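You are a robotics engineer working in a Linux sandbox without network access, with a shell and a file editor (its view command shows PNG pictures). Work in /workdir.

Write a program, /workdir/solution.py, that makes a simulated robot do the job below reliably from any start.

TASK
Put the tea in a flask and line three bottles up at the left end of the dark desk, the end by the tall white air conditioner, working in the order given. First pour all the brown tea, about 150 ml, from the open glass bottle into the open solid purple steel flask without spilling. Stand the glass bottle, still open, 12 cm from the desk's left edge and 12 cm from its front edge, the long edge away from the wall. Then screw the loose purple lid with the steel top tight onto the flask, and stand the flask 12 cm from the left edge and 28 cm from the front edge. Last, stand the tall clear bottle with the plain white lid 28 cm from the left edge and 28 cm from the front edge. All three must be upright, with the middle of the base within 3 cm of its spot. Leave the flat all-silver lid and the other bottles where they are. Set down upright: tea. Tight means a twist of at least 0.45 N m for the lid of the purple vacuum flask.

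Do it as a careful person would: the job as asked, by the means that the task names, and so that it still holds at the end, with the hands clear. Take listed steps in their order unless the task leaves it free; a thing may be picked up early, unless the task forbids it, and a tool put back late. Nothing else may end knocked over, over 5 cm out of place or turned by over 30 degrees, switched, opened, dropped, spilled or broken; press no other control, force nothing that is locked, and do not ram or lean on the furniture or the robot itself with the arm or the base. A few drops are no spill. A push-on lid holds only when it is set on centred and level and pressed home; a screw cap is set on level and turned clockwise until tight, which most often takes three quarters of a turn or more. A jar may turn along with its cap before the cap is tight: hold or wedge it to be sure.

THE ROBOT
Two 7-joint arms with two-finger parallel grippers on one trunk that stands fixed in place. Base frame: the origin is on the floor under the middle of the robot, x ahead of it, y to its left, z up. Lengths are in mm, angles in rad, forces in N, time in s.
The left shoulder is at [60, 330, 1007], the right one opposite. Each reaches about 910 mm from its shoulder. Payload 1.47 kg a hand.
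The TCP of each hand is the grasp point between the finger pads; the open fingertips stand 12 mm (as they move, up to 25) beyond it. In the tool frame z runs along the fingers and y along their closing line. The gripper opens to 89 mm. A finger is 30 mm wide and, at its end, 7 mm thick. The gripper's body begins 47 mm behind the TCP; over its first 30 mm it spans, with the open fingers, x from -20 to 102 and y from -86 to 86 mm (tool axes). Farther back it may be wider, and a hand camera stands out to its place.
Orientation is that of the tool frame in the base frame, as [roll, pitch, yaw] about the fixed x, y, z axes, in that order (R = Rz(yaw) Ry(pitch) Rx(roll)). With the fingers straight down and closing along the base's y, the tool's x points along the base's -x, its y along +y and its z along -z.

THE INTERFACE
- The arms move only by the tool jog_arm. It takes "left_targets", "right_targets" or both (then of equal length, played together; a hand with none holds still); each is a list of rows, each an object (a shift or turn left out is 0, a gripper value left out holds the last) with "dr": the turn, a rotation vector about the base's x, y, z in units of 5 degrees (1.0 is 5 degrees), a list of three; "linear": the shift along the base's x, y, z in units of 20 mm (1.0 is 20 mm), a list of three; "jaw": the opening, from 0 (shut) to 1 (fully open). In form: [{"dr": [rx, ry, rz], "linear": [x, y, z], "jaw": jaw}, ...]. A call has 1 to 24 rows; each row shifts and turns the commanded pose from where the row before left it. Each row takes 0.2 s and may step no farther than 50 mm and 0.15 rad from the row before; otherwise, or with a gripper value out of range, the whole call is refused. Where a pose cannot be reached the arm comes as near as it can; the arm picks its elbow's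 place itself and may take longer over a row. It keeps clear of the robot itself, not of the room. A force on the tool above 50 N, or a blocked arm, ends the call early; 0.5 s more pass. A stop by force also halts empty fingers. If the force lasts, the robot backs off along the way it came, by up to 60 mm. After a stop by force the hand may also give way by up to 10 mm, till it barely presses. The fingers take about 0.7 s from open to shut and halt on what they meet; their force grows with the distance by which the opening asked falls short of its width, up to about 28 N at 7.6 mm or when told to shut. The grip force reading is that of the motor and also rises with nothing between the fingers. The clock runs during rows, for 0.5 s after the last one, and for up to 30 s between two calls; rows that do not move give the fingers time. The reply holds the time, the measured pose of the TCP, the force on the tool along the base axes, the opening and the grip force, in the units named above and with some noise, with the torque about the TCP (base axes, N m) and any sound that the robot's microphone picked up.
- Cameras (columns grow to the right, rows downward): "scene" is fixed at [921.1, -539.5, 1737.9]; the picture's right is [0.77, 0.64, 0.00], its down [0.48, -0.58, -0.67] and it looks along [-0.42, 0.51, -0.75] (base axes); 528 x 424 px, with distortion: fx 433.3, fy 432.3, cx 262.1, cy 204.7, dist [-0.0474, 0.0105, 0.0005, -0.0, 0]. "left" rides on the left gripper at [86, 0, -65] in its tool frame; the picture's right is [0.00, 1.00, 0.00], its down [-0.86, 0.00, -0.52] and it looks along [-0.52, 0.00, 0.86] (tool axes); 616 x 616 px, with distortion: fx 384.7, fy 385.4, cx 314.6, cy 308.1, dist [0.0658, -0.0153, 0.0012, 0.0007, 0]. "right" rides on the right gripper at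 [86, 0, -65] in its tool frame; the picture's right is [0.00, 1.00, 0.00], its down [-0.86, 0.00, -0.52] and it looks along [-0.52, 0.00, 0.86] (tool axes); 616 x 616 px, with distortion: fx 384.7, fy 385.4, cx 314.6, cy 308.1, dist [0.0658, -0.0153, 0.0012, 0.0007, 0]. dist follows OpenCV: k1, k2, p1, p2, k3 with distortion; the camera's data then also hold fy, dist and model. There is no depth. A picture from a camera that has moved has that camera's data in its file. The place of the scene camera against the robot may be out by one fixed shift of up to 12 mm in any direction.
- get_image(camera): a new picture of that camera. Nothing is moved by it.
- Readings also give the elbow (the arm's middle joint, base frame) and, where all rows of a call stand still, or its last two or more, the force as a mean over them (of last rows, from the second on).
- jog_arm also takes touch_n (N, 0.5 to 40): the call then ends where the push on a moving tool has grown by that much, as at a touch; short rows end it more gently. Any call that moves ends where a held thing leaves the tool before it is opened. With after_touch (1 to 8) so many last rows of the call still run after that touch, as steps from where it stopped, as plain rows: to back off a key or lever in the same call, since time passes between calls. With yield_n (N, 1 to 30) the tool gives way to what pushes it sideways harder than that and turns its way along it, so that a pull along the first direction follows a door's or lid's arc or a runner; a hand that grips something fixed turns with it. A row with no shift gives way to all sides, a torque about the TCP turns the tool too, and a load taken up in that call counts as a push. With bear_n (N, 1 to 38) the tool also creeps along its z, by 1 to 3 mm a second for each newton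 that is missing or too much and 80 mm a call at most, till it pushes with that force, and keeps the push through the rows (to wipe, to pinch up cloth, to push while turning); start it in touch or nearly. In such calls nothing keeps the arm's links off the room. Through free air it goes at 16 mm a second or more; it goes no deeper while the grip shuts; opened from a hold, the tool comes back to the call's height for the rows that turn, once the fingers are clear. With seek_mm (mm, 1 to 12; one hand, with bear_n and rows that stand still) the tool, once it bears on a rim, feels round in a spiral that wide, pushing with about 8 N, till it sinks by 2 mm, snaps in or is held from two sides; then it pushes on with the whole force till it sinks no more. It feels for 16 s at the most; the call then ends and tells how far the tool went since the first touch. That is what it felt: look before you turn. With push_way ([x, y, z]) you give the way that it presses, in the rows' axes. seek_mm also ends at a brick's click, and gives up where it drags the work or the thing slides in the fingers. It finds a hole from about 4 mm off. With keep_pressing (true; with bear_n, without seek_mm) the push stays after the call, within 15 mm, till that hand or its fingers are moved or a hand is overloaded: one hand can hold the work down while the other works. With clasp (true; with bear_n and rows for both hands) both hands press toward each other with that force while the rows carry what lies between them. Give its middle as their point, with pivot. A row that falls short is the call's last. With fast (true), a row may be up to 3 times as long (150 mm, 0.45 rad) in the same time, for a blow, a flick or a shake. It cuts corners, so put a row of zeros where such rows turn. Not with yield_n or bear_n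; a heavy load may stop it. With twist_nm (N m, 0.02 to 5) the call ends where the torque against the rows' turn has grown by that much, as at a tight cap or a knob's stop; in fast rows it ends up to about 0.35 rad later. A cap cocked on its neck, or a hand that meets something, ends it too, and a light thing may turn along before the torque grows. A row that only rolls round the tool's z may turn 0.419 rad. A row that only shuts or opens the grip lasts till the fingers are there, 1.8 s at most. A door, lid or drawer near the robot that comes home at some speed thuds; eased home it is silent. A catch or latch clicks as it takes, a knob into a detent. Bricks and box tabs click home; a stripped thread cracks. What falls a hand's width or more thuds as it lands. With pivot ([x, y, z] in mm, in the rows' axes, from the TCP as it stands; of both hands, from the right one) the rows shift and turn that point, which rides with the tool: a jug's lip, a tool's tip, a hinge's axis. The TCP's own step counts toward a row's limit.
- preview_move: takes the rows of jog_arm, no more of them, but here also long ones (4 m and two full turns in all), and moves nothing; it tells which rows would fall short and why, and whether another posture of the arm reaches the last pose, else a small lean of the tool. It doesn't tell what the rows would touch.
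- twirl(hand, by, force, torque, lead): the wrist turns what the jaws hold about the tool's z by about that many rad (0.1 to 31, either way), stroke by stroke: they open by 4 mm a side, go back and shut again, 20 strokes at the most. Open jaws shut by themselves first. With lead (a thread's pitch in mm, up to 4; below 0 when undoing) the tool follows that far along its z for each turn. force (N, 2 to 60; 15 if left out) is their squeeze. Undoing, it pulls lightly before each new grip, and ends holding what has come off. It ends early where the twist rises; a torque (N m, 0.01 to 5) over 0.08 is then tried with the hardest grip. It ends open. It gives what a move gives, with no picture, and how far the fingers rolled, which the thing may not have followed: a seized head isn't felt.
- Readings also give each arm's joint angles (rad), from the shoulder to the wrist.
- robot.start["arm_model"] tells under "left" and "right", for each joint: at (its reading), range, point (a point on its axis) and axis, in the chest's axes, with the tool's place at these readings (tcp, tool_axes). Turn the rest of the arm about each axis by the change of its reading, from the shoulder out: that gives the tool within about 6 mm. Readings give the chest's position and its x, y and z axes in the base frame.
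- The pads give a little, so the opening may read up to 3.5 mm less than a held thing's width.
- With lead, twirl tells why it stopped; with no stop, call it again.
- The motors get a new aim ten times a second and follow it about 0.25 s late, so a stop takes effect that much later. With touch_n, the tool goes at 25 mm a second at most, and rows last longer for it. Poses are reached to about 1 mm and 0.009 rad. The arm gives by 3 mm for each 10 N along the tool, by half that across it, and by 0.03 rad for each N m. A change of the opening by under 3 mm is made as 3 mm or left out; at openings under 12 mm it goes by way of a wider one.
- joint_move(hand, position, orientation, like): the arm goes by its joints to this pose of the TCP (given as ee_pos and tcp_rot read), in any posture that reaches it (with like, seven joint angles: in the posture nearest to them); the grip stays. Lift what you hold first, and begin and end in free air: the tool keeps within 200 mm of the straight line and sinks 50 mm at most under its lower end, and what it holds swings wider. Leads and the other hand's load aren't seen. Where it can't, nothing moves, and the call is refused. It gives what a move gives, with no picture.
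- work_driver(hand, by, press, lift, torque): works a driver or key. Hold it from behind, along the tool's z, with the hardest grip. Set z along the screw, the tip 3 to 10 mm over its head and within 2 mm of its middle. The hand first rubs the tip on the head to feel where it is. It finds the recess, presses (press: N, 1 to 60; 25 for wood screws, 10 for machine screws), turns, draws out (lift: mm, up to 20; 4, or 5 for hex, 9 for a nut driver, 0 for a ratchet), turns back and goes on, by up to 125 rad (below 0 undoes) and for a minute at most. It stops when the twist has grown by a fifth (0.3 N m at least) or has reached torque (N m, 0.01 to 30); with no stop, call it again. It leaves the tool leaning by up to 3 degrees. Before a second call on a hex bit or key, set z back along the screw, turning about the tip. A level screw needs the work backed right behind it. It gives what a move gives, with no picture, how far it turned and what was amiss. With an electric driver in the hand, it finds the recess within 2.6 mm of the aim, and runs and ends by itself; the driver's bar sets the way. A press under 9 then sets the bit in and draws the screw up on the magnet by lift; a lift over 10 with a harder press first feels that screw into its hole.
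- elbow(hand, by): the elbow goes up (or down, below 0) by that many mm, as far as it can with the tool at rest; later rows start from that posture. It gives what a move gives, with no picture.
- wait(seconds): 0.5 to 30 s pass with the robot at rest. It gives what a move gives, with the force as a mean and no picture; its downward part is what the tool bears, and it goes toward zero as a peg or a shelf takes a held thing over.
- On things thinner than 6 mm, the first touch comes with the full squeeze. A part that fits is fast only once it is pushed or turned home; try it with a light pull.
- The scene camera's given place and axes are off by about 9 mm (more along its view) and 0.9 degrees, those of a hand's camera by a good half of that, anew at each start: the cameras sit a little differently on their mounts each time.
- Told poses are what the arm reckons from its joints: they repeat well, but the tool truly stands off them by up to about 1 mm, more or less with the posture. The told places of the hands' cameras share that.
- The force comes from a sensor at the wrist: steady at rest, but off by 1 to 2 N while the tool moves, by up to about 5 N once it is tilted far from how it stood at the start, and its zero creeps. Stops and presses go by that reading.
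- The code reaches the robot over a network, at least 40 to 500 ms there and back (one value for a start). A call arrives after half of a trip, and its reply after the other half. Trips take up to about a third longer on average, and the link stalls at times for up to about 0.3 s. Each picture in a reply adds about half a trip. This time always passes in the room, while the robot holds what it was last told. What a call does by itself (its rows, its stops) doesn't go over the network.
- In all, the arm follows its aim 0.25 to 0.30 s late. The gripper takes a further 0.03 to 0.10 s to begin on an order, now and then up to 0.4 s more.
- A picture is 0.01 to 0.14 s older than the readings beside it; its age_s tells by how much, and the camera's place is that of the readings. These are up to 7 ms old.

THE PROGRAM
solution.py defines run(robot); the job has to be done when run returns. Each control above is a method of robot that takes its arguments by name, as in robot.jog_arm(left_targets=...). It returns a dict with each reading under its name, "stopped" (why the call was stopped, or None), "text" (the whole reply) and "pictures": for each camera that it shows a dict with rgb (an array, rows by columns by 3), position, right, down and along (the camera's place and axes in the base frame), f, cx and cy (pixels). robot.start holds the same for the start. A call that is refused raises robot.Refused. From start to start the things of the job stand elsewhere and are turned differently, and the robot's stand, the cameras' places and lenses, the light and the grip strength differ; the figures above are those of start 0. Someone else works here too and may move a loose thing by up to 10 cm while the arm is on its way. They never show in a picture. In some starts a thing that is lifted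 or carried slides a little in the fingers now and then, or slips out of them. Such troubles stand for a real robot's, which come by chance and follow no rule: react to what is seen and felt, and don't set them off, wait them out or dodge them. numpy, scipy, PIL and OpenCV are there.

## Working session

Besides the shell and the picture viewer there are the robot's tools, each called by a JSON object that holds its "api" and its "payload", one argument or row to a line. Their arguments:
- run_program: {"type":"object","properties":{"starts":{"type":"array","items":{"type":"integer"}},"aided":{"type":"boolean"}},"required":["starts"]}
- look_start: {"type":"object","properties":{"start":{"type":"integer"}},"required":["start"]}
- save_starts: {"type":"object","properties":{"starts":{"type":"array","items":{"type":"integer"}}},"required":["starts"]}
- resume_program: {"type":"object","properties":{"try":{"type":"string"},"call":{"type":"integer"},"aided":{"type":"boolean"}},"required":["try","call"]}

Start 0 reads:
time: 0.0
left_ee_pos: [308.3, 84.9, 1289.4]
left_tcp_rot: [3.141, 0.0, 3.14]
left_force: [0.0, 0.0, 0.0]
left_torque: [0.0, 0.0, 0.0]
left_gripper_width: 88.9
left_grasp_force: 0.2
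left_joint angles: [0.623, -0.15, 0.126, 1.222, 0.021, 2.068, -2.386]
left_elbow: [63.0, 320.1, 1304.0]
right_ee_pos: [288.2, -140.0, 1311.2]
right_tcp_rot: [3.141, 0.0, 3.14]
right_force: [0.0, 0.0, 0.0]
right_torque: [0.0, 0.0, 0.0]
right_gripper_width: 88.9
right_grasp_force: 0.1
right_joint angles: [0.81, -0.251, -0.079, 1.236, -0.023, 2.157, -2.419]
right_elbow: [48.0, -349.0, 1303.8]
chest position: [0.0, -0.1, 1006.9]
chest axes: [[1.0, -0.0002, 0.0], [0.0002, 1.0, 0.0], [0.0, 0.0, 1.0]]
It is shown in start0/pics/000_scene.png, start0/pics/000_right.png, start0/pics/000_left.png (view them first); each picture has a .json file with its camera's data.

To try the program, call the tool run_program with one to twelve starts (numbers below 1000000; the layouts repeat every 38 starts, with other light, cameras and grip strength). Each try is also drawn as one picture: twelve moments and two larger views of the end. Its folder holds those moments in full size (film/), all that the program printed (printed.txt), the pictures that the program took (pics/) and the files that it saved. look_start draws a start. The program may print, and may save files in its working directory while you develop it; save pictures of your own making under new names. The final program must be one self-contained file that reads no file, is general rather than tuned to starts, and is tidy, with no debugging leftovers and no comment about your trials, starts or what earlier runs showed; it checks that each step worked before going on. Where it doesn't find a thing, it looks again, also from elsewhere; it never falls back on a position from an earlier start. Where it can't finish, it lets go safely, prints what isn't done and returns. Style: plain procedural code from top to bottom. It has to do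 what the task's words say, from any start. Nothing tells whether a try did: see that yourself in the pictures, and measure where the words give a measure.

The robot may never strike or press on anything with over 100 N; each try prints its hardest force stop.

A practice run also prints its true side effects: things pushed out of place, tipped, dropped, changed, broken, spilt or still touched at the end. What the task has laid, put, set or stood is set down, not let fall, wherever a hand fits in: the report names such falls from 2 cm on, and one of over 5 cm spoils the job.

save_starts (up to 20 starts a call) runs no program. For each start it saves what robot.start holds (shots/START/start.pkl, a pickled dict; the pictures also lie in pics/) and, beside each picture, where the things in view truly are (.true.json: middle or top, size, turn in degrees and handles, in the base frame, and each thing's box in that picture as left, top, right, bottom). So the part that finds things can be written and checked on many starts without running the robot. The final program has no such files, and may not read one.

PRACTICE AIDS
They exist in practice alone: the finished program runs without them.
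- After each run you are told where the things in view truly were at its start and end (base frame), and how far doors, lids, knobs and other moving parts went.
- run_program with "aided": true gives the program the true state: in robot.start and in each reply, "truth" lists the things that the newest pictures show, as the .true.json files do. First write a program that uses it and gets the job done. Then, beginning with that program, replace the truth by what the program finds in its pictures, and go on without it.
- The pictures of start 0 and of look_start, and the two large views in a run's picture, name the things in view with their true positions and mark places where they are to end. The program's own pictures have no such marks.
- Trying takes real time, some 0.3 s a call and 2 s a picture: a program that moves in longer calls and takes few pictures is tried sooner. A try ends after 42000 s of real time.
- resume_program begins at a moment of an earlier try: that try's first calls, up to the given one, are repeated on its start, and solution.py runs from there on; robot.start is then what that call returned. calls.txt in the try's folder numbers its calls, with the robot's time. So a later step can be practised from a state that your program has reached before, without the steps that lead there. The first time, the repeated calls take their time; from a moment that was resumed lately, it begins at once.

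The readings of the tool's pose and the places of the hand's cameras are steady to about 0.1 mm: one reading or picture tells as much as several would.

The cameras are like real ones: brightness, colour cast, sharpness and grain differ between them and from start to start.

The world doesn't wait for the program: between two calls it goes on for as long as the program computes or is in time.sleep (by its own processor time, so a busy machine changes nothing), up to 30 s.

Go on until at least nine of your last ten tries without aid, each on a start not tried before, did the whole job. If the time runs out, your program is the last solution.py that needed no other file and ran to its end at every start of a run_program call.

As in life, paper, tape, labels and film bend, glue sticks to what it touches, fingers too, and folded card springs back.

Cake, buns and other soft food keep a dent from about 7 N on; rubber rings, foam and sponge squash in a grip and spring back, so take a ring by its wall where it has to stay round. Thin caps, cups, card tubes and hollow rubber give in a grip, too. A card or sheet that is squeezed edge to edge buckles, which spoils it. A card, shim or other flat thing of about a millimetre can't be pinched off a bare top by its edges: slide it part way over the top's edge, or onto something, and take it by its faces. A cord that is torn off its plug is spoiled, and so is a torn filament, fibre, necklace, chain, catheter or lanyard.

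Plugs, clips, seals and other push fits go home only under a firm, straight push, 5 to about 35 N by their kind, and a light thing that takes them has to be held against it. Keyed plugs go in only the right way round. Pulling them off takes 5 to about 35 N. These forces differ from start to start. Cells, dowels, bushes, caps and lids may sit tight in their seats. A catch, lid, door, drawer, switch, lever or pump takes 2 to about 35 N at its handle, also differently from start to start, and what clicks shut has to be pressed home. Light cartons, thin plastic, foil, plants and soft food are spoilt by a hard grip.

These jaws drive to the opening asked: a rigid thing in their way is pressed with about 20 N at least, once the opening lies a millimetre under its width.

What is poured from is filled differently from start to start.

```bash
cd /workdir; ls -laR . | head -50; cat start0/pics/*.json; nproc; free -g; python3 -c "import cv2, scipy, numpy; print(cv2.__version__, scipy.__version__, numpy.__version__)"; pip list 2>/dev/null
```

```text
.:
total 16
drwxr-xr-x  4 agent agent 4096 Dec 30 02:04 .
drwxr-xr-x 22 root  root  4096 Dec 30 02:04 ..
drwxr-xr-x  2 agent agent 4096 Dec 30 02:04 pics
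drwxr-xr-x  3 agent agent 4096 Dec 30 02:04 start0

./pics:
total 8
drwxr-xr-x 2 agent agent 4096 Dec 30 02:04 .
drwxr-xr-x 4 agent agent 4096 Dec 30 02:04 ..

./start0:
total 12
drwxr-xr-x 3 agent agent 4096 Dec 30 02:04 .
drwxr-xr-x 4 agent agent 4096 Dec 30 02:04 ..
drwxr-xr-x 2 agent agent 4096 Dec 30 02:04 pics

./start0/pics:
total 1360
drwxr-xr-x 2 agent agent   4096 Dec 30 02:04 .
drwxr-xr-x 3 agent agent   4096 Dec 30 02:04 ..
-rw-r--r-- 1 agent agent    271 Jan  1  1970 000_left.json
-rw-r--r-- 1 agent agent 537080 Jan  1  1970 000_left.png
-rw-r--r-- 1 agent agent    270 Jan  1  1970 000_right.json
-rw-r--r-- 1 agent agent 503841 Jan  1  1970 000_right.png
-rw-r--r-- 1 agent agent    272 Jan  1  1970 000_scene.json
-rw-r--r-- 1 agent agent 320146 Jan  1  1970 000_scene.png
{"position": [222.6, 86.0, 1353.1], "right": [0.0013, 1.0, -0.0007], "down": [0.8558, -0.0008, 0.5173], "along": [0.5173, -0.0013, -0.8558], "f": 384.7, "cx": 314.6, "cy": 308.1, "fy": 385.4, "dist": [0.0658, -0.0153, 0.0012, 0.0007, 0], "model": "radial", "age_s": 0.04}{"position": [202.3, -139.6, 1376.3], "right": [0.0004, 1.0, 0.0], "down": [0.8557, -0.0003, 0.5174], "along": [0.5174, -0.0002, -0.8557], "f": 384.7, "cx": 314.6, "cy": 308.1, "fy": 385.4, "dist": [0.0658, -0.0153, 0.0012, 0.0007, 0], "model": "radial", "age_s": 0.025}{"position": [921.1, -539.5, 1737.9], "right": [0.7709, 0.6369, 0.0], "down": [0.4756, -0.5757, -0.6651], "along": [-0.4236, 0.5127, -0.7468], "f": 433.3, "cx": 262.1, "cy": 204.7, "fy": 432.3, "dist": [-0.0474, 0.0105, 0.0005, -0.0, 0], "model": "radial", "age_s": 0.103}2
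               total        used        free      shared  buff/cache   available
Mem:               3           0           3           0           0           3
Swap:              0           0           0
4.12.0 1.16.1 2.3.5
```

View /workdir/start0/pics/000_scene.png

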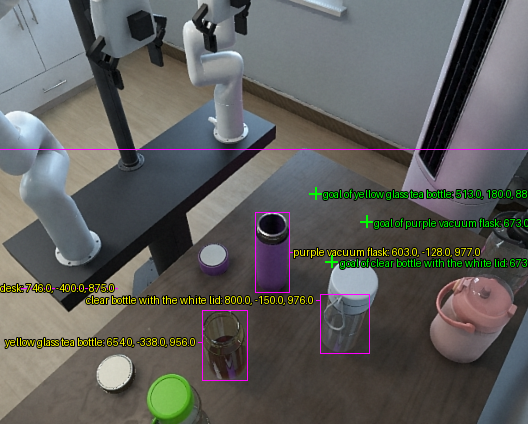

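View /workdir/start0/pics/000_right.png

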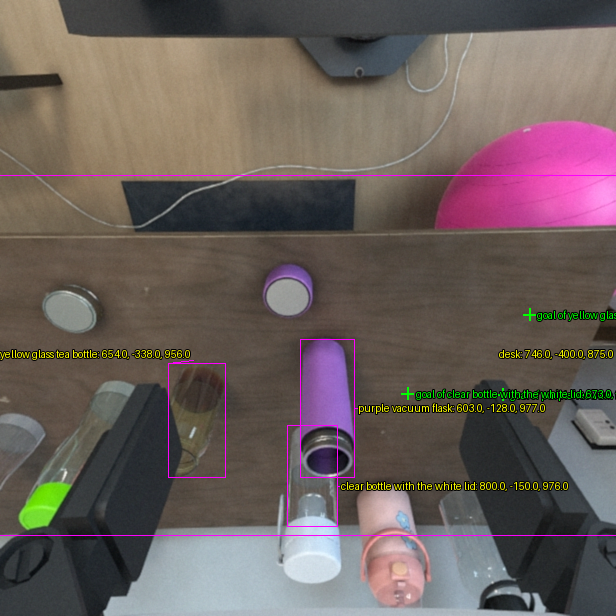

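View /workdir/start0/pics/000_left.png

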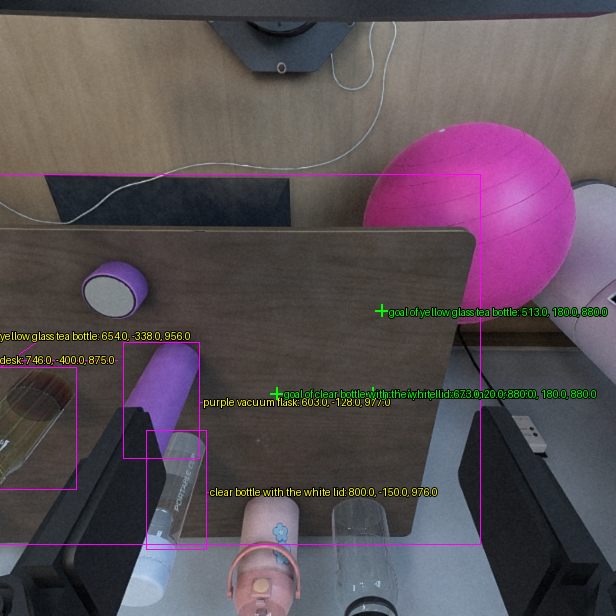

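{"api": "save_starts", "payload": {
  "starts": [0,1,2,3,4,5,6,7,8,9,10,11,12,13,14,15,16,17,18,19]
}}

```text
shots/0: start.pkl, pics/000_scene.true.json, pics/000_right.true.json, pics/000_left.true.json
shots/1: start.pkl, pics/000_scene.true.json, pics/000_right.true.json, pics/000_left.true.json
shots/2: start.pkl, pics/000_scene.true.json, pics/000_right.true.json, pics/000_left.true.json
shots/3: start.pkl, pics/000_scene.true.json, pics/000_right.true.json, pics/000_left.true.json
shots/4: start.pkl, pics/000_scene.true.json, pics/000_right.true.json, pics/000_left.true.json
shots/5: start.pkl, pics/000_scene.true.json, pics/000_right.true.json, pics/000_left.true.json
shots/6: start.pkl, pics/000_scene.true.json, pics/000_right.true.json, pics/000_left.true.json
shots/7: start.pkl, pics/000_scene.true.json, pics/000_right.true.json, pics/000_left.true.json
shots/8: start.pkl, pics/000_scene.true.json, pics/000_right.true.json, pics/000_left.true.json
shots/9: start.pkl, pics/000_scene.true.json, pics/000_right.true.json, pics/000_left.true.json
shots/10: start.pkl, pics/000_scene.true.json, pics/000_right.true.json, pics/000_left.true.json
shots/11: start.pkl, pics/000_scene.true.json, pics/000_right.true.json, pics/000_left.true.json
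shots/12: start.pkl, pics/000_scene.true.json, pics/000_right.true.json, pics/000_left.true.json
shots/13: start.pkl, pics/000_scene.true.json, pics/000_right.true.json, pics/000_left.true.json
shots/14: start.pkl, pics/000_scene.true.json, pics/000_right.true.json, pics/000_left.true.json
shots/15: start.pkl, pics/000_scene.true.json, pics/000_right.true.json, pics/000_left.true.json
shots/16: start.pkl, pics/000_scene.true.json, pics/000_right.true.json, pics/000_left.true.json
shots/17: start.pkl, pics/000_scene.true.json, pics/000_right.true.json, pics/000_left.true.json
shots/18: start.pkl, pics/000_scene.true.json, pics/000_right.true.json, pics/000_left.true.json
shots/19: start.pkl, pics/000_scene.true.json, pics/000_right.true.json, pics/000_left.true.json
```

```bash
cd /workdir; ls shots/0 shots/0/pics; cat shots/0/pics/*.true.json; python3 -c "
import pickle
s=pickle.load(open('shots/0/start.pkl','rb'))
for k,v in s.items():
    if k=='pictures':
        for c,p in v.items(): print(c,{a:(b if a!='rgb' else b.shape) for a,b in p.items()})
    else: print(k,repr(v))
"
```

```text
shots/0:
pics
start.pkl

shots/0/pics:
000_left.json
000_left.png
000_left.true.json
000_right.json
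000_right.png
000_right.true.json
000_scene.json
000_scene.png
000_scene.true.json
{"time_s": 0.0, "things": [{"name": "yellow glass tea bottle", "centre": [654.0, -338.0, 956.0], "size": [78.0, 78.0, 162.0], "yaw": 101.0, "tilt": 0, "foot_top_z": [875.0, 1037.0], "box": [-4, 367, 76, 489]}, {"name": "purple vacuum flask", "centre": [603.0, -128.0, 977.0], "size": [69.0, 69.0, 204.0], "yaw": 20.0, "tilt": 0, "foot_top_z": [875.0, 1079.0], "box": [123, 342, 199, 458]}, {"name": "desk", "top": [746.0, -400.0, 875.0], "size": [1340.0, 660.0], "yaw": -90.0, "box": [-6, 174, 480, 544]}, {"name": "clear bottle with the white lid", "centre": [800.0, -150.0, 976.0], "size": [78.0, 78.0, 202.0], "yaw": -90.0, "tilt": 0, "foot_top_z": [875.0, 1077.0], "box": [146, 430, 206, 549]}]}{"time_s": 0.0, "things": [{"name": "yellow glass tea bottle", "centre": [654.0, -338.0, 956.0], "size": [78.0, 78.0, 162.0], "yaw": 101.0, "tilt": 0, "foot_top_z": [875.0, 1037.0], "box": [168, 363, 225, 477]}, {"name": "purple vacuum flask", "centre": [603.0, -128.0, 977.0], "size": [69.0, 69.0, 204.0], "yaw": 20.0, "tilt": 0, "foot_top_z": [875.0, 1079.0], "box": [300, 339, 354, 477]}, {"name": "desk", "top": [746.0, -400.0, 875.0], "size": [1340.0, 660.0], "yaw": -90.0, "box": [-5, 175, 636, 535]}, {"name": "clear bottle with the white lid", "centre": [800.0, -150.0, 976.0], "size": [78.0, 78.0, 202.0], "yaw": -90.0, "tilt": 0, "foot_top_z": [875.0, 1077.0], "box": [287, 425, 337, 526]}]}{"time_s": 0.0, "things": [{"name": "yellow glass tea bottle", "centre": [654.0, -338.0, 956.0], "size": [78.0, 78.0, 162.0], "yaw": 101.0, "tilt": 0, "foot_top_z": [875.0, 1037.0], "box": [202, 310, 247, 380]}, {"name": "purple vacuum flask", "centre": [603.0, -128.0, 977.0], "size": [69.0, 69.0, 204.0], "yaw": 20.0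, "tilt": 0, "foot_top_z": [875.0, 1079.0], "box": [255, 212, 289, 292]}, {"name": "desk", "top": [746.0, -400.0, 875.0], "size": [1340.0, 660.0], "yaw": -90.0, "box": [-9, 149, 540, 426]}, {"name": "clear bottle with the white lid", "centre": [800.0, -150.0, 976.0], "size": [78.0, 78.0, 202.0], "yaw": -90.0, "tilt": 0, "foot_top_z": [875.0, 1077.0], "box": [320, 294, 369, 353]}]}stopped None
text 'time: 0.0\nleft_ee_pos: [308.3, 84.9, 1289.4]\nleft_tcp_rot: [3.141, 0.0, 3.14]\nleft_force: [0.0, 0.0, 0.0]\nleft_torque: [0.0, 0.0, 0.0]\nleft_gripper_width: 88.9\nleft_grasp_force: 0.2\nleft_joint angles: [0.623, -0.15, 0.126, 1.222, 0.021, 2.068, -2.386]\nleft_elbow: [63.0, 320.1, 1304.0]\nright_ee_pos: [288.2, -140.0, 1311.2]\nright_tcp_rot: [3.141, 0.0, 3.14]\nright_force: [0.0, 0.0, 0.0]\nright_torque: [0.0, 0.0, 0.0]\nright_gripper_width: 88.9\nright_grasp_force: 0.1\nright_joint angles: [0.81, -0.251, -0.079, 1.236, -0.023, 2.157, -2.419]\nright_elbow: [48.0, -349.0, 1303.8]\nchest position: [0.0, -0.1, 1006.9]\nchest axes: [[1.0, -0.0002, 0.0], [0.0002, 1.0, 0.0], [0.0, 0.0, 1.0]]'
time 0.0
left_ee_pos [308.3, 84.9, 1289.4]
left_tcp_rot [3.141, 0.0, 3.14]
left_force [0.0, 0.0, 0.0]
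left_torque [0.0, 0.0, 0.0]
left_gripper_width 88.9
left_grasp_force 0.2
left_joint angles [0.623, -0.15, 0.126, 1.222, 0.021, 2.068, -2.386]
left_elbow [63.0, 320.1, 1304.0]
right_ee_pos [288.2, -140.0, 1311.2]
right_tcp_rot [3.141, 0.0, 3.14]
right_force [0.0, 0.0, 0.0]
right_torque [0.0, 0.0, 0.0]
right_gripper_width 88.9
right_grasp_force 0.1
right_joint angles [0.81, -0.251, -0.079, 1.236, -0.023, 2.157, -2.419]
right_elbow [48.0, -349.0, 1303.8]
chest position [0.0, -0.1, 1006.9]
chest axes [[1.0, -0.0002, 0.0], [0.0002, 1.0, 0.0], [0.0, 0.0, 1.0]]
scene {'position': array([ 921.1, -539.5, 1737.9]), 'right': array([0.7709, 0.6369, 0.    ]), 'down': array([ 0.4756, -0.5757, -0.6651]), 'along': array([-0.4236,  0.5127, -0.7468]), 'f': 433.3, 'cx': 262.1, 'cy': 204.7, 'fy': 432.3, 'dist': array([-0.0474,  0.0105,  0.0005, -0.    ,  0.    ]), 'model': 'radial', 'age_s': 0.103, 'rgb': (424, 528, 3)}
right {'position': array([ 202.3, -139.6, 1376.3]), 'right': array([4.e-04, 1.e+00, 0.e+00]), 'down': array([ 8.557e-01, -3.000e-04,  5.174e-01]), 'along': array([ 5.174e-01, -2.000e-04, -8.557e-01]), 'f': 384.7, 'cx': 314.6, 'cy': 308.1, 'fy': 385.4, 'dist': array([ 0.0658, -0.0153,  0.0012,  0.0007,  0.    ]), 'model': 'radial', 'age_s': 0.025, 'rgb': (616, 616, 3)}
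left {'position': array([ 222.6,   86. , 1353.1]), 'right': array([ 1.3e-03,  1.0e+00, -7.0e-04]), 'down': array([ 8.558e-01, -8.000e-04,  5.173e-01]), 'along': array([ 0.5173, -0.0013, -0.8558]), 'f': 384.7, 'cx': 314.6, 'cy': 308.1, 'fy': 385.4, 'dist': array([ 0.0658, -0.0153,  0.0012,  0.0007,  0.    ]), 'model': 'radial', 'age_s': 0.04, 'rgb': (616, 616, 3)}
arm_model {'left': {'at': [0.62361, -0.1494, 0.12619, 1.22138, 0.02129, 2.06752, -2.38517], 'range': [[-3.05433, 3.05433], [-2.02458, 2.05949], [-3.05433, 3.05433], [-0.05236, 3.15905], [-3.05433, 3.05433], [-1.65806, 3.10669], [-3.05433, 3.05433]], 'point': [[60.0, 330.0, 0.0], [60.0, 330.0, 0.0], [24.6, 355.5, 289.7], [62.5, 320.0, 297.5], [253.0, 137.2, 529.0], [253.0, 137.2, 529.0], [308.2, 84.9, 432.1]], 'axis': [[0.0, 0.0, -1.0], [0.584, 0.8117, 0.0], [0.1209, -0.087, -0.9889], [0.6804, 0.7326, 0.0187], [-0.6378, 0.6045, -0.4773], [0.6879, 0.7258, 0.0], [-0.0005, 0.0006, 1.0]], 'slides': [False, False, False, False, False, False, False], 'tcp': [308.3, 84.8, 282.3], 'tool_axes': [[-1.0, 0.0022, -0.0005], [0.0022, 1.0, -0.0006], [0.0005, -0.0006, -1.0]]}, 'right': {'at': [0.81053, -0.25168, -0.07889, 1.23517, -0.02356, 2.15635, -2.41955], 'range': [[-3.05433, 3.05433], [-2.02458, 2.05949], [-3.05433, 3.05433], [-0.05236, 3.15905], [-3.05433, 3.05433], [-1.65806, 3.10669], [-3.05433, 3.05433]], 'point': [[60.0, -330.0, 0.0], [60.0, -330.0, 0.0], [9.7, -382.9, 283.8], [47.6, -349.0, 296.8], [230.9, -190.3, 550.9], [230.9, -190.3, 550.9], [288.1, -140.1, 453.9]], 'axis': [[0.0, 0.0, 1.0], [-0.7247, 0.6891, 0.0], [-0.1716, -0.1805, 0.9685], [-0.6698, 0.7423, 0.0196], [0.6256, 0.5499, 0.5534], [-0.6602, 0.7511, 0.0001], [0.0006, 0.0006, -1.0]], 'slides': [False, False, False, False, False, False, False], 'tcp':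 [288.1, -140.0, 304.1], 'tool_axes': [[-1.0, 0.001, -0.0005], [0.001, 1.0, 0.0006], [0.0006, 0.0006, -1.0]]}}
```

{"api": "save_starts", "payload": {
  "starts": [20,21,22,23,24,25,26,27,28,29,30,31,32,33,34,35,36,37]
}}

```text
shots/20: start.pkl, pics/000_scene.true.json, pics/000_right.true.json, pics/000_left.true.json
shots/21: start.pkl, pics/000_scene.true.json, pics/000_right.true.json, pics/000_left.true.json
shots/22: start.pkl, pics/000_scene.true.json, pics/000_right.true.json, pics/000_left.true.json
shots/23: start.pkl, pics/000_scene.true.json, pics/000_right.true.json, pics/000_left.true.json
shots/24: start.pkl, pics/000_scene.true.json, pics/000_right.true.json, pics/000_left.true.json
shots/25: start.pkl, pics/000_scene.true.json, pics/000_right.true.json, pics/000_left.true.json
shots/26: start.pkl, pics/000_scene.true.json, pics/000_right.true.json, pics/000_left.true.json
shots/27: start.pkl, pics/000_scene.true.json, pics/000_right.true.json, pics/000_left.true.json
shots/28: start.pkl, pics/000_scene.true.json, pics/000_right.true.json, pics/000_left.true.json
shots/29: start.pkl, pics/000_scene.true.json, pics/000_right.true.json, pics/000_left.true.json
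shots/30: start.pkl, pics/000_scene.true.json, pics/000_right.true.json, pics/000_left.true.json
shots/31: start.pkl, pics/000_scene.true.json, pics/000_right.true.json, pics/000_left.true.json
shots/32: start.pkl, pics/000_scene.true.json, pics/000_right.true.json, pics/000_left.true.json
shots/33: start.pkl, pics/000_scene.true.json, pics/000_right.true.json, pics/000_left.true.json
shots/34: start.pkl, pics/000_scene.true.json, pics/000_right.true.json, pics/000_left.true.json
shots/35: start.pkl, pics/000_scene.true.json, pics/000_right.true.json, pics/000_left.true.json
shots/36: start.pkl, pics/000_scene.true.json, pics/000_right.true.json, pics/000_left.true.json
shots/37: start.pkl, pics/000_scene.true.json, pics/000_right.true.json, pics/000_left.true.json
```

```bash
cd /workdir; mkdir -p dev; cat > dev/summ.py <<'E'
import json,pickle,numpy as np,cv2
for i in range(38):
    T={}
    for c in ('scene','left','right'):
        for t in json.load(open(f'shots/{i}/pics/000_{c}.true.json'))['things']:
            T[t['name']]=t
    s=pickle.load(open(f'shots/{i}/start.pkl','rb'))
    print(i,' | '.join(f"{k[:6]} {v.get('centre',v.get('top'))} {v['size']} {v['yaw']}" for k,v in sorted(T.items())).replace('.0',''), s['left_ee_pos'],s['right_ee_pos'],s['chest position'], s['pictures']['scene']['position'])
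for g in range(4):
    ims=[]
    for i in range(g*12,g*12+12):
        if i<38: im=cv2.imread(f'shots/{i}/pics/000_scene.png'); cv2.putText(im,str(i),(5,25),0,1,(0,255,255),2)
        else: im=np.zeros_like(im)
        ims.append(im)
    cv2.imwrite(f'dev/scene_{g}.png',np.vstack([np.hstack(ims[r*4:r*4+4]) for r in range(3)]))
E
python3 dev/summ.py
```

```text
0 clear  [800, -150, 976] [78, 78, 202] -90 | desk [746, -400, 875] [1340, 660] -90 | purple [603, -128, 977] [69, 69, 204] 20 | yellow [654, -338, 956] [78, 78, 162] 101 [308.3, 84.9, 1289.4] [288.2, -140.0, 1311.2] [0.0, -0.1, 1006.9] [ 921.1 -539.5 1737.9]
1 clear  [800, -150, 976] [78, 78, 202] -90 | desk [746, -400, 875] [1340, 660] -90 | purple [610, -146, 977] [69, 69, 204] -148 | yellow [637, -258, 956] [78, 78, 162] 108 [300.6, 111.4, 1290.0] [250.4, -553.6, 1290.0] [-0.0, 0.1, 1006.9] [ 916.6 -906.8 1566.5]
2 clear  [750, -100, 976] [78, 78, 202] -90 | desk [696, -350, 875] [1340, 660] -90 | lid of [420, -130, 893] [69, 69, 36] -90 | purple [560, -95, 977] [69, 69, 204] -132 | yellow [607, -324, 956] [78, 78, 162] 20 [293.2, 127.9, 1315.6] [282.4, -150.8, 1313.1] [-0.2, 0.0, 1006.9] [ 660.9 -649.3 1730.4]
3 clear  [750, -150, 976] [78, 78, 202] -90 | desk [696, -400, 875] [1340, 660] -90 | lid of [420, -180, 893] [69, 69, 36] -90 | purple [557, -151, 977] [69, 69, 204] -7 | yellow [572, -285, 956] [78, 78, 162] 144 [315.2, 57.8, 1289.9] [284.4, -148.1, 1289.8] [-0.1, -0.1, 1007.1] [ 871.1 -427.8 1759.9]
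4 clear  [750, -100, 976] [78, 78, 202] -90 | desk [696, -350, 875] [1340, 660] -90 | lid of [420, -130, 893] [69, 69, 36] -90 | purple [549, -127, 977] [69, 69, 204] -14 | yellow [599, -317, 956] [78, 78, 162] -156 [301.0, 108.9, 1290.3] [294.2, -128.8, 1289.8] [-0.0, -0.2, 1006.9] [ 705.8 -794.  2050.4]
5 clear  [750, -150, 976] [78, 78, 202] -90 | desk [696, -400, 875] [1340, 660] -90 | purple [560, -180, 977] [69, 69, 204] 147 | yellow [595, -365, 956] [78, 78, 162] -31 [304.8, 99.2, 1290.2] [253.6, -196.4, 1336.3] [-0.0, -0.1, 1007.0] [ 456.5 -772.5 1668.5]
6 clear  [750, -50, 976] [78, 78, 202] -90 | desk [696, -300, 875] [1340, 660] -90 | lid of [420, -80, 893] [69, 69, 36] -90 | purple [550, -40, 977] [69, 69, 204] -90 | yellow [582, -237, 956] [78, 78, 162] 5 [297.9, 118.0, 1290.1] [294.9, -124.9, 1289.7] [-0.0, 0.0, 1007.1] [ 718.2 -445.6 1788.1]
7 clear  [750, -100, 976] [78, 78, 202] -90 | lid of [420, -130, 893] [69, 69, 36] -90 | purple [547, -128, 977] [69, 69, 204] 30 | yellow [610, -288, 956] [78, 78, 162] -27 [302.9, 104.7, 1290.1] [286.2, -144.2, 1290.4] [0.1, -0.1, 1007.0] [ 976.7  716.5 1915.4]
8 clear  [700, -50, 976] [78, 78, 202] -90 | desk [646, -300, 875] [1340, 660] -90 | lid of [590, -389, 1077] [75, 65, 34] -82 | lid of [370, -80, 893] [69, 69, 36] -90 | purple [519, -81, 977] [69, 69, 204] -73 | yellow [552, -197, 956] [78, 78, 162] 57 [281.0, 155.1, 1290.6] [290.0, -135.7, 1290.1] [0.1, 0.1, 1006.8] [ 798.4 -331.8 1781.1]
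9 clear  [800, -150, 976] [78, 78, 202] -90 | desk [746, -400, 875] [1340, 660] -90 | purple [592, -129, 977] [69, 69, 204] -95 | yellow [656, -371, 956] [78, 78, 162] -47 [307.9, 88.4, 1290.0] [279.4, -157.2, 1311.4] [-0.2, 0.1, 1007.2] [ 792.4 -817.2 1545. ]
10 clear  [750, -100, 976] [78, 78, 202] -90 | desk [696, -350, 875] [1340, 660] -90 | lid of [420, -130, 893] [69, 69, 36] -90 | purple [535, -130, 977] [69, 69, 204] 16 | yellow [594, -334, 956] [78, 78, 162] -89 [298.5, 116.7, 1289.9] [290.0, -136.4, 1290.1] [-0.1, 0.1, 1007.1] [ 730.7 -508.8 1812.6]
11 clear  [750, -100, 976] [78, 78, 202] -90 | desk [696, -350, 875] [1340, 660] -90 | lid of [420, -130, 893] [69, 69, 36] -90 | purple [552, -132, 977] [69, 69, 204] -3 | yellow [575, -321, 956] [78, 78, 162] 89 [309.9, 77.5, 1289.6] [276.9, -161.4, 1290.3] [0.1, 0.0, 1007.1] [ 881.7 -472.9 1756.5]
12 clear  [750, -100, 976] [78, 78, 202] -90 | desk [696, -350, 875] [1340, 660] -90 | lid of [420, -130, 893] [69, 69, 36] -90 | purple [574, -83, 977] [69, 69, 204] -120 | yellow [589, -230, 956] [78, 78, 162] 155 [302.9, 105.2, 1322.0] [283.2, -148.5, 1290.5] [0.0, 0.1, 1007.0] [ 842.9  510.6 1664.9]
13 clear  [800, -100, 976] [78, 78, 202] -90 | desk [746, -350, 875] [1340, 660] -90 | lid of [470, -130, 893] [69, 69, 36] -90 | purple [581, -83, 977] [69, 69, 204] 17 | yellow [630, -234, 956] [78, 78, 162] -21 [296.5, 119.1, 1290.6] [291.1, -133.8, 1289.3] [-0.0, 0.1, 1006.8] [ 670.  -529.8 1753. ]
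14 clear  [750, -50, 976] [78, 78, 202] -90 | desk [696, -300, 875] [1340, 660] -90 | lid of [420, -80, 893] [69, 69, 36] -90 | purple [557, -60, 977] [69, 69, 204] 26 | yellow [587, -269, 956] [78, 78, 162] -21 [285.2, 145.8, 1313.8] [297.5, -119.7, 1289.9] [-0.1, 0.1, 1007.0] [ 977.5  433.  1671.6]
15 clear  [750, -150, 976] [78, 78, 202] -90 | desk [696, -400, 875] [1340, 660] -90 | lid of [420, -180, 893] [69, 69, 36] -90 | purple [556, -169, 977] [69, 69, 204] -31 | yellow [590, -320, 956] [78, 78, 162] -90 [312.8, 70.6, 1290.2] [274.3, -164.5, 1290.5] [0.1, 0.1, 1007.0] [ 845.1 -898.2 1897.7]
16 clear  [750, -50, 976] [78, 78, 202] -90 | lid of [420, -80, 893] [69, 69, 36] -90 | purple [534, -71, 977] [69, 69, 204] 133 | yellow [598, -259, 956] [78, 78, 162] -166 [304.1, 100.6, 1289.9] [289.8, -136.3, 1289.9] [-0.1, -0.1, 1007.1] [ 869.4  630.4 1532. ]
17 clear  [750, -50, 976] [78, 78, 202] -90 | lid of [420, -80, 893] [69, 69, 36] -90 | purple [538, -64, 977] [69, 69, 204] -4 | yellow [593, -243, 956] [78, 78, 162] -63 [290.9, 135.0, 1289.8] [287.0, -142.0, 1289.3] [0.1, -0.1, 1006.9] [ 892.5  488.2 1677.5]
18 clear  [800, -100, 976] [78, 78, 202] -90 | desk [746, -350, 875] [1340, 660] -90 | lid of [470, -130, 893] [69, 69, 36] -90 | purple [594, -117, 977] [69, 69, 204] -30 | yellow [624, -231, 956] [78, 78, 162] 149 [288.9, 138.8, 1290.8] [290.0, -136.5, 1289.7] [-0.1, 0.1, 1006.7] [ 718.7 -612.8 1662. ]
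19 clear  [700, -100, 976] [78, 78, 202] -90 | desk [646, -350, 875] [1340, 660] -90 | lid of [370, -130, 893] [69, 69, 36] -90 | purple [486, -136, 977] [69, 69, 204] -2 | yellow [529, -242, 956] [78, 78, 162] 152 [296.3, 121.9, 1290.1] [274.5, -165.4, 1290.1] [-0.1, -0.0, 1007.0] [ 585.8 -504.5 1777.9]
20 clear  [800, -100, 976] [78, 78, 202] -90 | desk [746, -350, 875] [1340, 660] -90 | purple [616, -73, 977] [69, 69, 204] 132 | yellow [642, -324, 956] [78, 78, 162] -5 [296.4, 122.4, 1289.8] [280.3, -154.6, 1328.3] [0.1, -0.1, 1007.0] [ 958.9  527.8 1604.8]
21 clear  [750, -150, 976] [78, 78, 202] -90 | desk [696, -400, 875] [1340, 660] -90 | lid of [420, -180, 893] [69, 69, 36] -90 | purple [560, -126, 977] [69, 69, 204] 12 | yellow [602, -271, 956] [78, 78, 162] -65 [312.9, 71.7, 1289.6] [278.9, -158.0, 1289.9] [0.1, 0.1, 1007.3] [ 562.7 -567.4 1760.9]
22 clear  [750, -100, 976] [78, 78, 202] -90 | desk [696, -350, 875] [1340, 660] -90 | lid of [420, -130, 893] [69, 69, 36] -90 | purple [558, -125, 977] [69, 69, 204] -45 | yellow [593, -317, 956] [78, 78, 162] -108 [307.9, 89.2, 1289.5] [273.5, -167.0, 1290.2] [0.1, -0.1, 1006.9] [ 896.4 -368.4 1810.5]
23 clear  [700, -150, 976] [78, 78, 202] -90 | desk [646, -400, 875] [1340, 660] -90 | lid of [370, -180, 893] [69, 69, 36] -90 | purple [506, -120, 977] [69, 69, 204] 160 | yellow [553, -231, 956] [78, 78, 162] 108 [308.0, 87.3, 1319.4] [282.0, -152.2, 1290.0] [0.0, 0.1, 1007.0] [ 501.5 -531.6 1767.6]
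24 clear  [700, -100, 976] [78, 78, 202] -90 | desk [646, -350, 875] [1340, 660] -90 | lid of [370, -130, 893] [69, 69, 36] -90 | purple [512, -75, 977] [69, 69, 204] -92 | yellow [533, -295, 956] [78, 78, 162] -100 [301.2, 110.3, 1290.5] [275.9, -163.3, 1290.4] [-0.0, -0.1, 1007.2] [ 903.7  477.9 1607.7]
25 clear  [800, -100, 976] [78, 78, 202] -90 | lid of [470, -130, 893] [69, 69, 36] -90 | purple [583, -129, 977] [69, 69, 204] 4 | yellow [654, -319, 956] [78, 78, 162] 167 [292.7, 130.1, 1290.4] [288.8, -139.5, 1310.4] [0.0, -0.0, 1006.9] [ 565.  -612.  1775.4]
26 clear  [750, -150, 976] [78, 78, 202] -90 | lid of [420, -180, 893] [69, 69, 36] -90 | purple [566, -121, 977] [69, 69, 204] 114 | yellow [603, -354, 956] [78, 78, 162] -85 [301.4, 110.0, 1289.6] [290.5, -135.1, 1316.8] [-0.0, -0.0, 1007.1] [ 971.8  478.9 1562.5]
27 clear  [700, -150, 976] [78, 78, 202] -90 | desk [646, -400, 875] [1340, 660] -90 | lid of [370, -180, 893] [69, 69, 36] -90 | purple [504, -179, 977] [69, 69, 204] -45 | yellow [552, -358, 956] [78, 78, 162] -111 [306.7, 91.2, 1290.6] [277.5, -160.4, 1290.3] [0.1, -0.0, 1007.1] [ 669.6 -750.5 2108.5]
28 clear  [800, -100, 976] [78, 78, 202] -90 | desk [746, -350, 875] [1340, 660] -90 | lid of [470, -130, 893] [69, 69, 36] -90 | purple [600, -90, 977] [69, 69, 204] -90 | yellow [626, -212, 956] [78, 78, 162] 93 [299.9, 114.7, 1290.0] [285.3, -145.8, 1289.9] [0.0, 0.1, 1007.0] [ 511.9 -523.1 1741.4]
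29 clear  [800, -100, 976] [78, 78, 202] -90 | desk [746, -350, 875] [1340, 660] -90 | purple [585, -118, 977] [69, 69, 204] -84 | yellow [660, -264, 956] [78, 78, 162] 2 | yellow [565, -799, 1099] [44, 43, 32] -156 [308.3, 87.2, 1289.7] [262.8, -542.3, 1290.0] [0.0, -0.2, 1007.2] [ 985.9  564.2 1574.7]
30 clear  [750, -100, 976] [78, 78, 202] -90 | desk [696, -350, 875] [1340, 660] -90 | lid of [420, -130, 893] [69, 69, 36] -90 | purple [547, -99, 977] [69, 69, 204] -104 | yellow [586, -223, 956] [78, 78, 162] -29 [290.0, 137.2, 1290.3] [295.3, -124.6, 1289.4] [-0.1, -0.0, 1006.9] [ 667.2 -677.8 1569. ]
31 clear  [800, -100, 976] [78, 78, 202] -90 | desk [746, -350, 875] [1340, 660] -90 | lid of [470, -130, 893] [69, 69, 36] -90 | purple [584, -97, 977] [69, 69, 204] -35 | yellow [633, -240, 956] [78, 78, 162] 72 [291.7, 132.8, 1290.1] [293.4, -128.3, 1289.7] [-0.1, 0.0, 1007.0] [ 738.1 -480.8 1777.6]
32 clear  [750, -100, 976] [78, 78, 202] -90 | lid of [420, -130, 893] [69, 69, 36] -90 | purple [543, -121, 977] [69, 69, 204] 115 | yellow [597, -284, 956] [78, 78, 162] 131 [310.4, 79.7, 1290.0] [279.6, -156.4, 1290.1] [-0.0, 0.2, 1007.0] [ 937.8  436.6 1665.1]
33 clear  [750, -100, 976] [78, 78, 202] -90 | desk [696, -350, 875] [1340, 660] -90 | lid of [420, -130, 893] [69, 69, 36] -90 | purple [558, -83, 977] [69, 69, 204] 150 | yellow [598, -254, 956] [78, 78, 162] -172 [308.8, 85.2, 1290.2] [279.3, -156.3, 1310.6] [-0.1, 0.0, 1006.8] [ 718.5 -454.2 1802.5]
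34 clear  [700, -150, 976] [78, 78, 202] -90 | desk [646, -400, 875] [1340, 660] -90 | lid of [700, -155, 1053] [91, 82, 100] -90 | lid of [590, -489, 1077] [75, 65, 34] -82 | lid of [370, -180, 893] [69, 69, 36] -90 | purple [485, -123, 977] [69, 69, 204] -148 | yellow [525, -357, 956] [78, 78, 162] 27 [305.2, 96.8, 1313.2] [321.7, -222.1, 1289.6] [-0.1, -0.0, 1007.2] [ 548.4 -600.7 1814. ]
35 clear  [800, -100, 976] [78, 78, 202] -90 | desk [746, -350, 875] [1340, 660] -90 | lid of [470, -130, 893] [69, 69, 36] -90 | purple [632, -101, 977] [69, 69, 204] -141 | yellow [649, -229, 956] [78, 78, 162] 164 [303.5, 103.8, 1289.8] [293.0, -128.8, 1290.1] [-0.0, 0.0, 1007.1] [ 811.6 -463.4 1755. ]
36 clear  [800, -100, 976] [78, 78, 202] -90 | desk [746, -350, 875] [1340, 660] -90 | lid of [470, -130, 893] [69, 69, 36] -90 | purple [617, -93, 977] [69, 69, 204] -62 | yellow [636, -214, 956] [78, 78, 162] -99 [288.6, 138.6, 1312.3] [301.4, -109.1, 1289.8] [-0.0, 0.1, 1007.0] [ 411.8 -681.5 1557.9]
37 clear  [700, -100, 976] [78, 78, 202] -90 | desk [646, -350, 875] [1340, 660] -90 | lid of [370, -130, 893] [69, 69, 36] -90 | purple [488, -122, 977] [69, 69, 204] -106 | yellow [536, -309, 956] [78, 78, 162] -134 [293.6, 128.1, 1315.7] [278.5, -158.6, 1290.1] [-0.1, -0.1, 1007.0] [ 586.  -650.  1725.9]
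```

View /workdir/dev/scene_0.png

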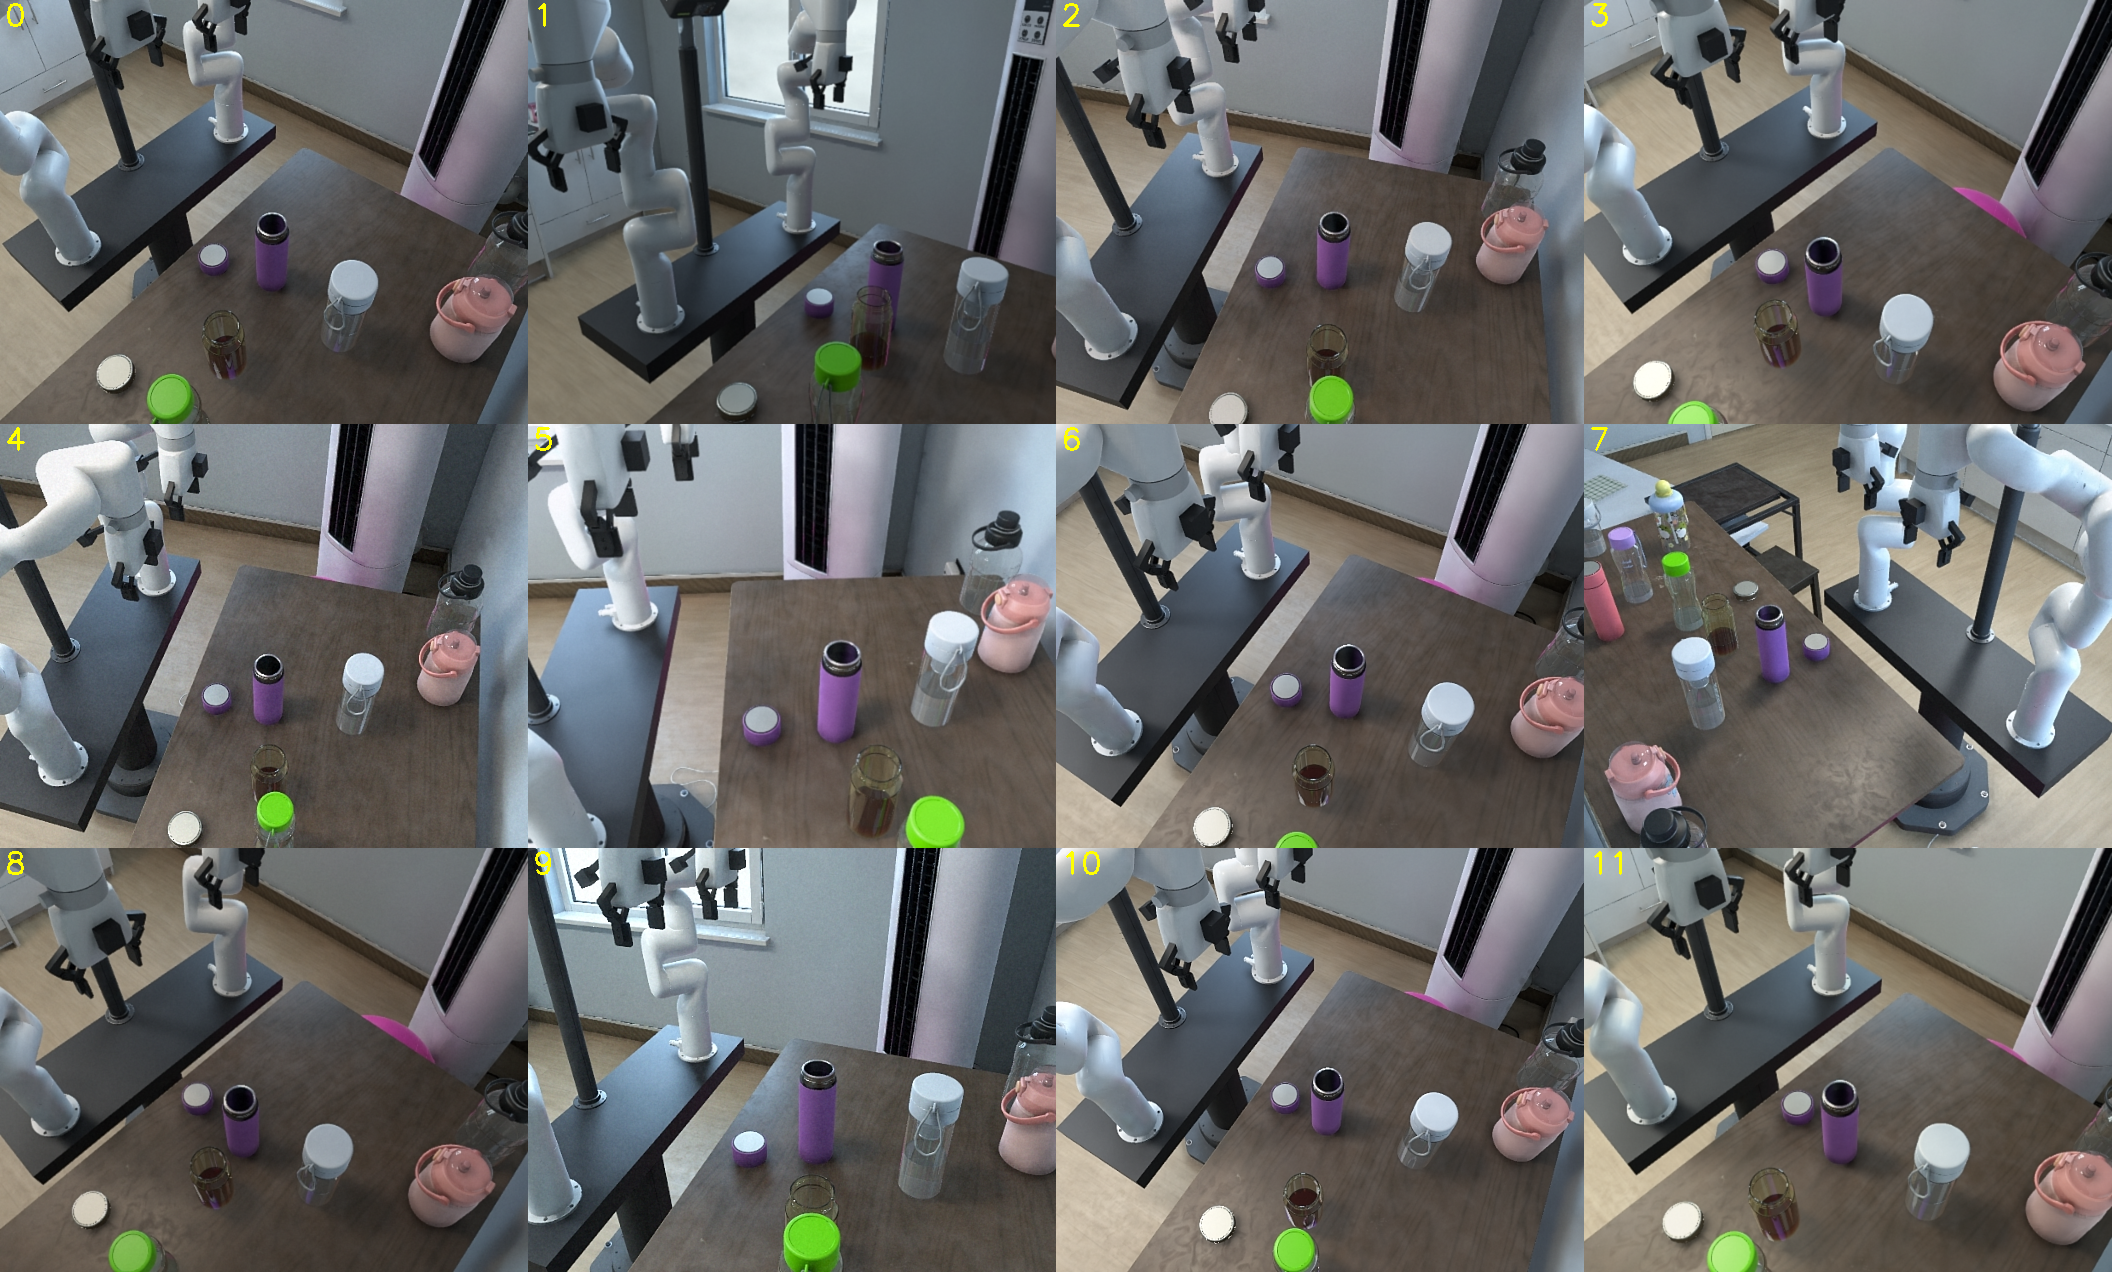

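```bash
cd /workdir; cat > dev/m2.py <<'E'
import cv2,numpy as np,json
for c in ('right','left'):
  for g in range(4):
    ims=[]
    for i in range(g*12,g*12+12):
        if i<38: im=cv2.imread(f'shots/{i}/pics/000_{c}.png'); im=cv2.resize(im,(500,500),interpolation=cv2.INTER_AREA); cv2.putText(im,str(i),(5,25),0,1,(0,255,255),2)
        else: im=np.zeros_like(im)
        ims.append(im)
    cv2.imwrite(f'dev/{c}_{g}.png',np.vstack([np.hstack(ims[r*4:r*4+4]) for r in range(3)]))
T={}
for i in range(38):
    for c in ('scene','left','right'):
        for t in json.load(open(f'shots/{i}/pics/000_{c}.true.json'))['things']:
            T.setdefault(t['name'],(i,t))
for k,v in T.items(): print(v)
E
python3 dev/m2.py
```

```text
(0, {'name': 'yellow glass tea bottle', 'centre': [654.0, -338.0, 956.0], 'size': [78.0, 78.0, 162.0], 'yaw': 101.0, 'tilt': 0, 'foot_top_z': [875.0, 1037.0], 'box': [202, 310, 247, 380]})
(0, {'name': 'purple vacuum flask', 'centre': [603.0, -128.0, 977.0], 'size': [69.0, 69.0, 204.0], 'yaw': 20.0, 'tilt': 0, 'foot_top_z': [875.0, 1079.0], 'box': [255, 212, 289, 292]})
(0, {'name': 'desk', 'top': [746.0, -400.0, 875.0], 'size': [1340.0, 660.0], 'yaw': -90.0, 'box': [-9, 149, 540, 426]})
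(0, {'name': 'clear bottle with the white lid', 'centre': [800.0, -150.0, 976.0], 'size': [78.0, 78.0, 202.0], 'yaw': -90.0, 'tilt': 0, 'foot_top_z': [875.0, 1077.0], 'box': [320, 294, 369, 353]})
(2, {'name': 'lid of the purple vacuum flask', 'centre': [420.0, -130.0, 893.0], 'size': [69.0, 69.0, 36.0], 'yaw': -90.0, 'tilt': 0, 'foot_top_z': [875.0, 911.0], 'box': [199, 255, 229, 288]})
(8, {'name': 'lid of the green water bottle', 'centre': [590.0, -389.0, 1077.0], 'size': [75.0, 65.0, 34.0], 'yaw': -82.0, 'tilt': 0, 'foot_top_z': [1060.0, 1094.0], 'box': [108, 383, 157, 427]})
(29, {'name': 'yellow straw cap', 'centre': [565.0, -799.0, 1099.0], 'size': [44.0, 43.0, 32.0], 'yaw': -156.0, 'tilt': 0, 'foot_top_z': [1083.0, 1115.0], 'box': [71, 103, 87, 116]})
(34, {'name': 'lid of the clear bottle with the white lid', 'centre': [700.0, -155.0, 1053.0], 'size': [91.0, 82.0, 100.0], 'yaw': -90.0, 'tilt': 0, 'foot_top_z': [1003.0, 1103.0], 'box': [356, 212, 404, 261]})
```

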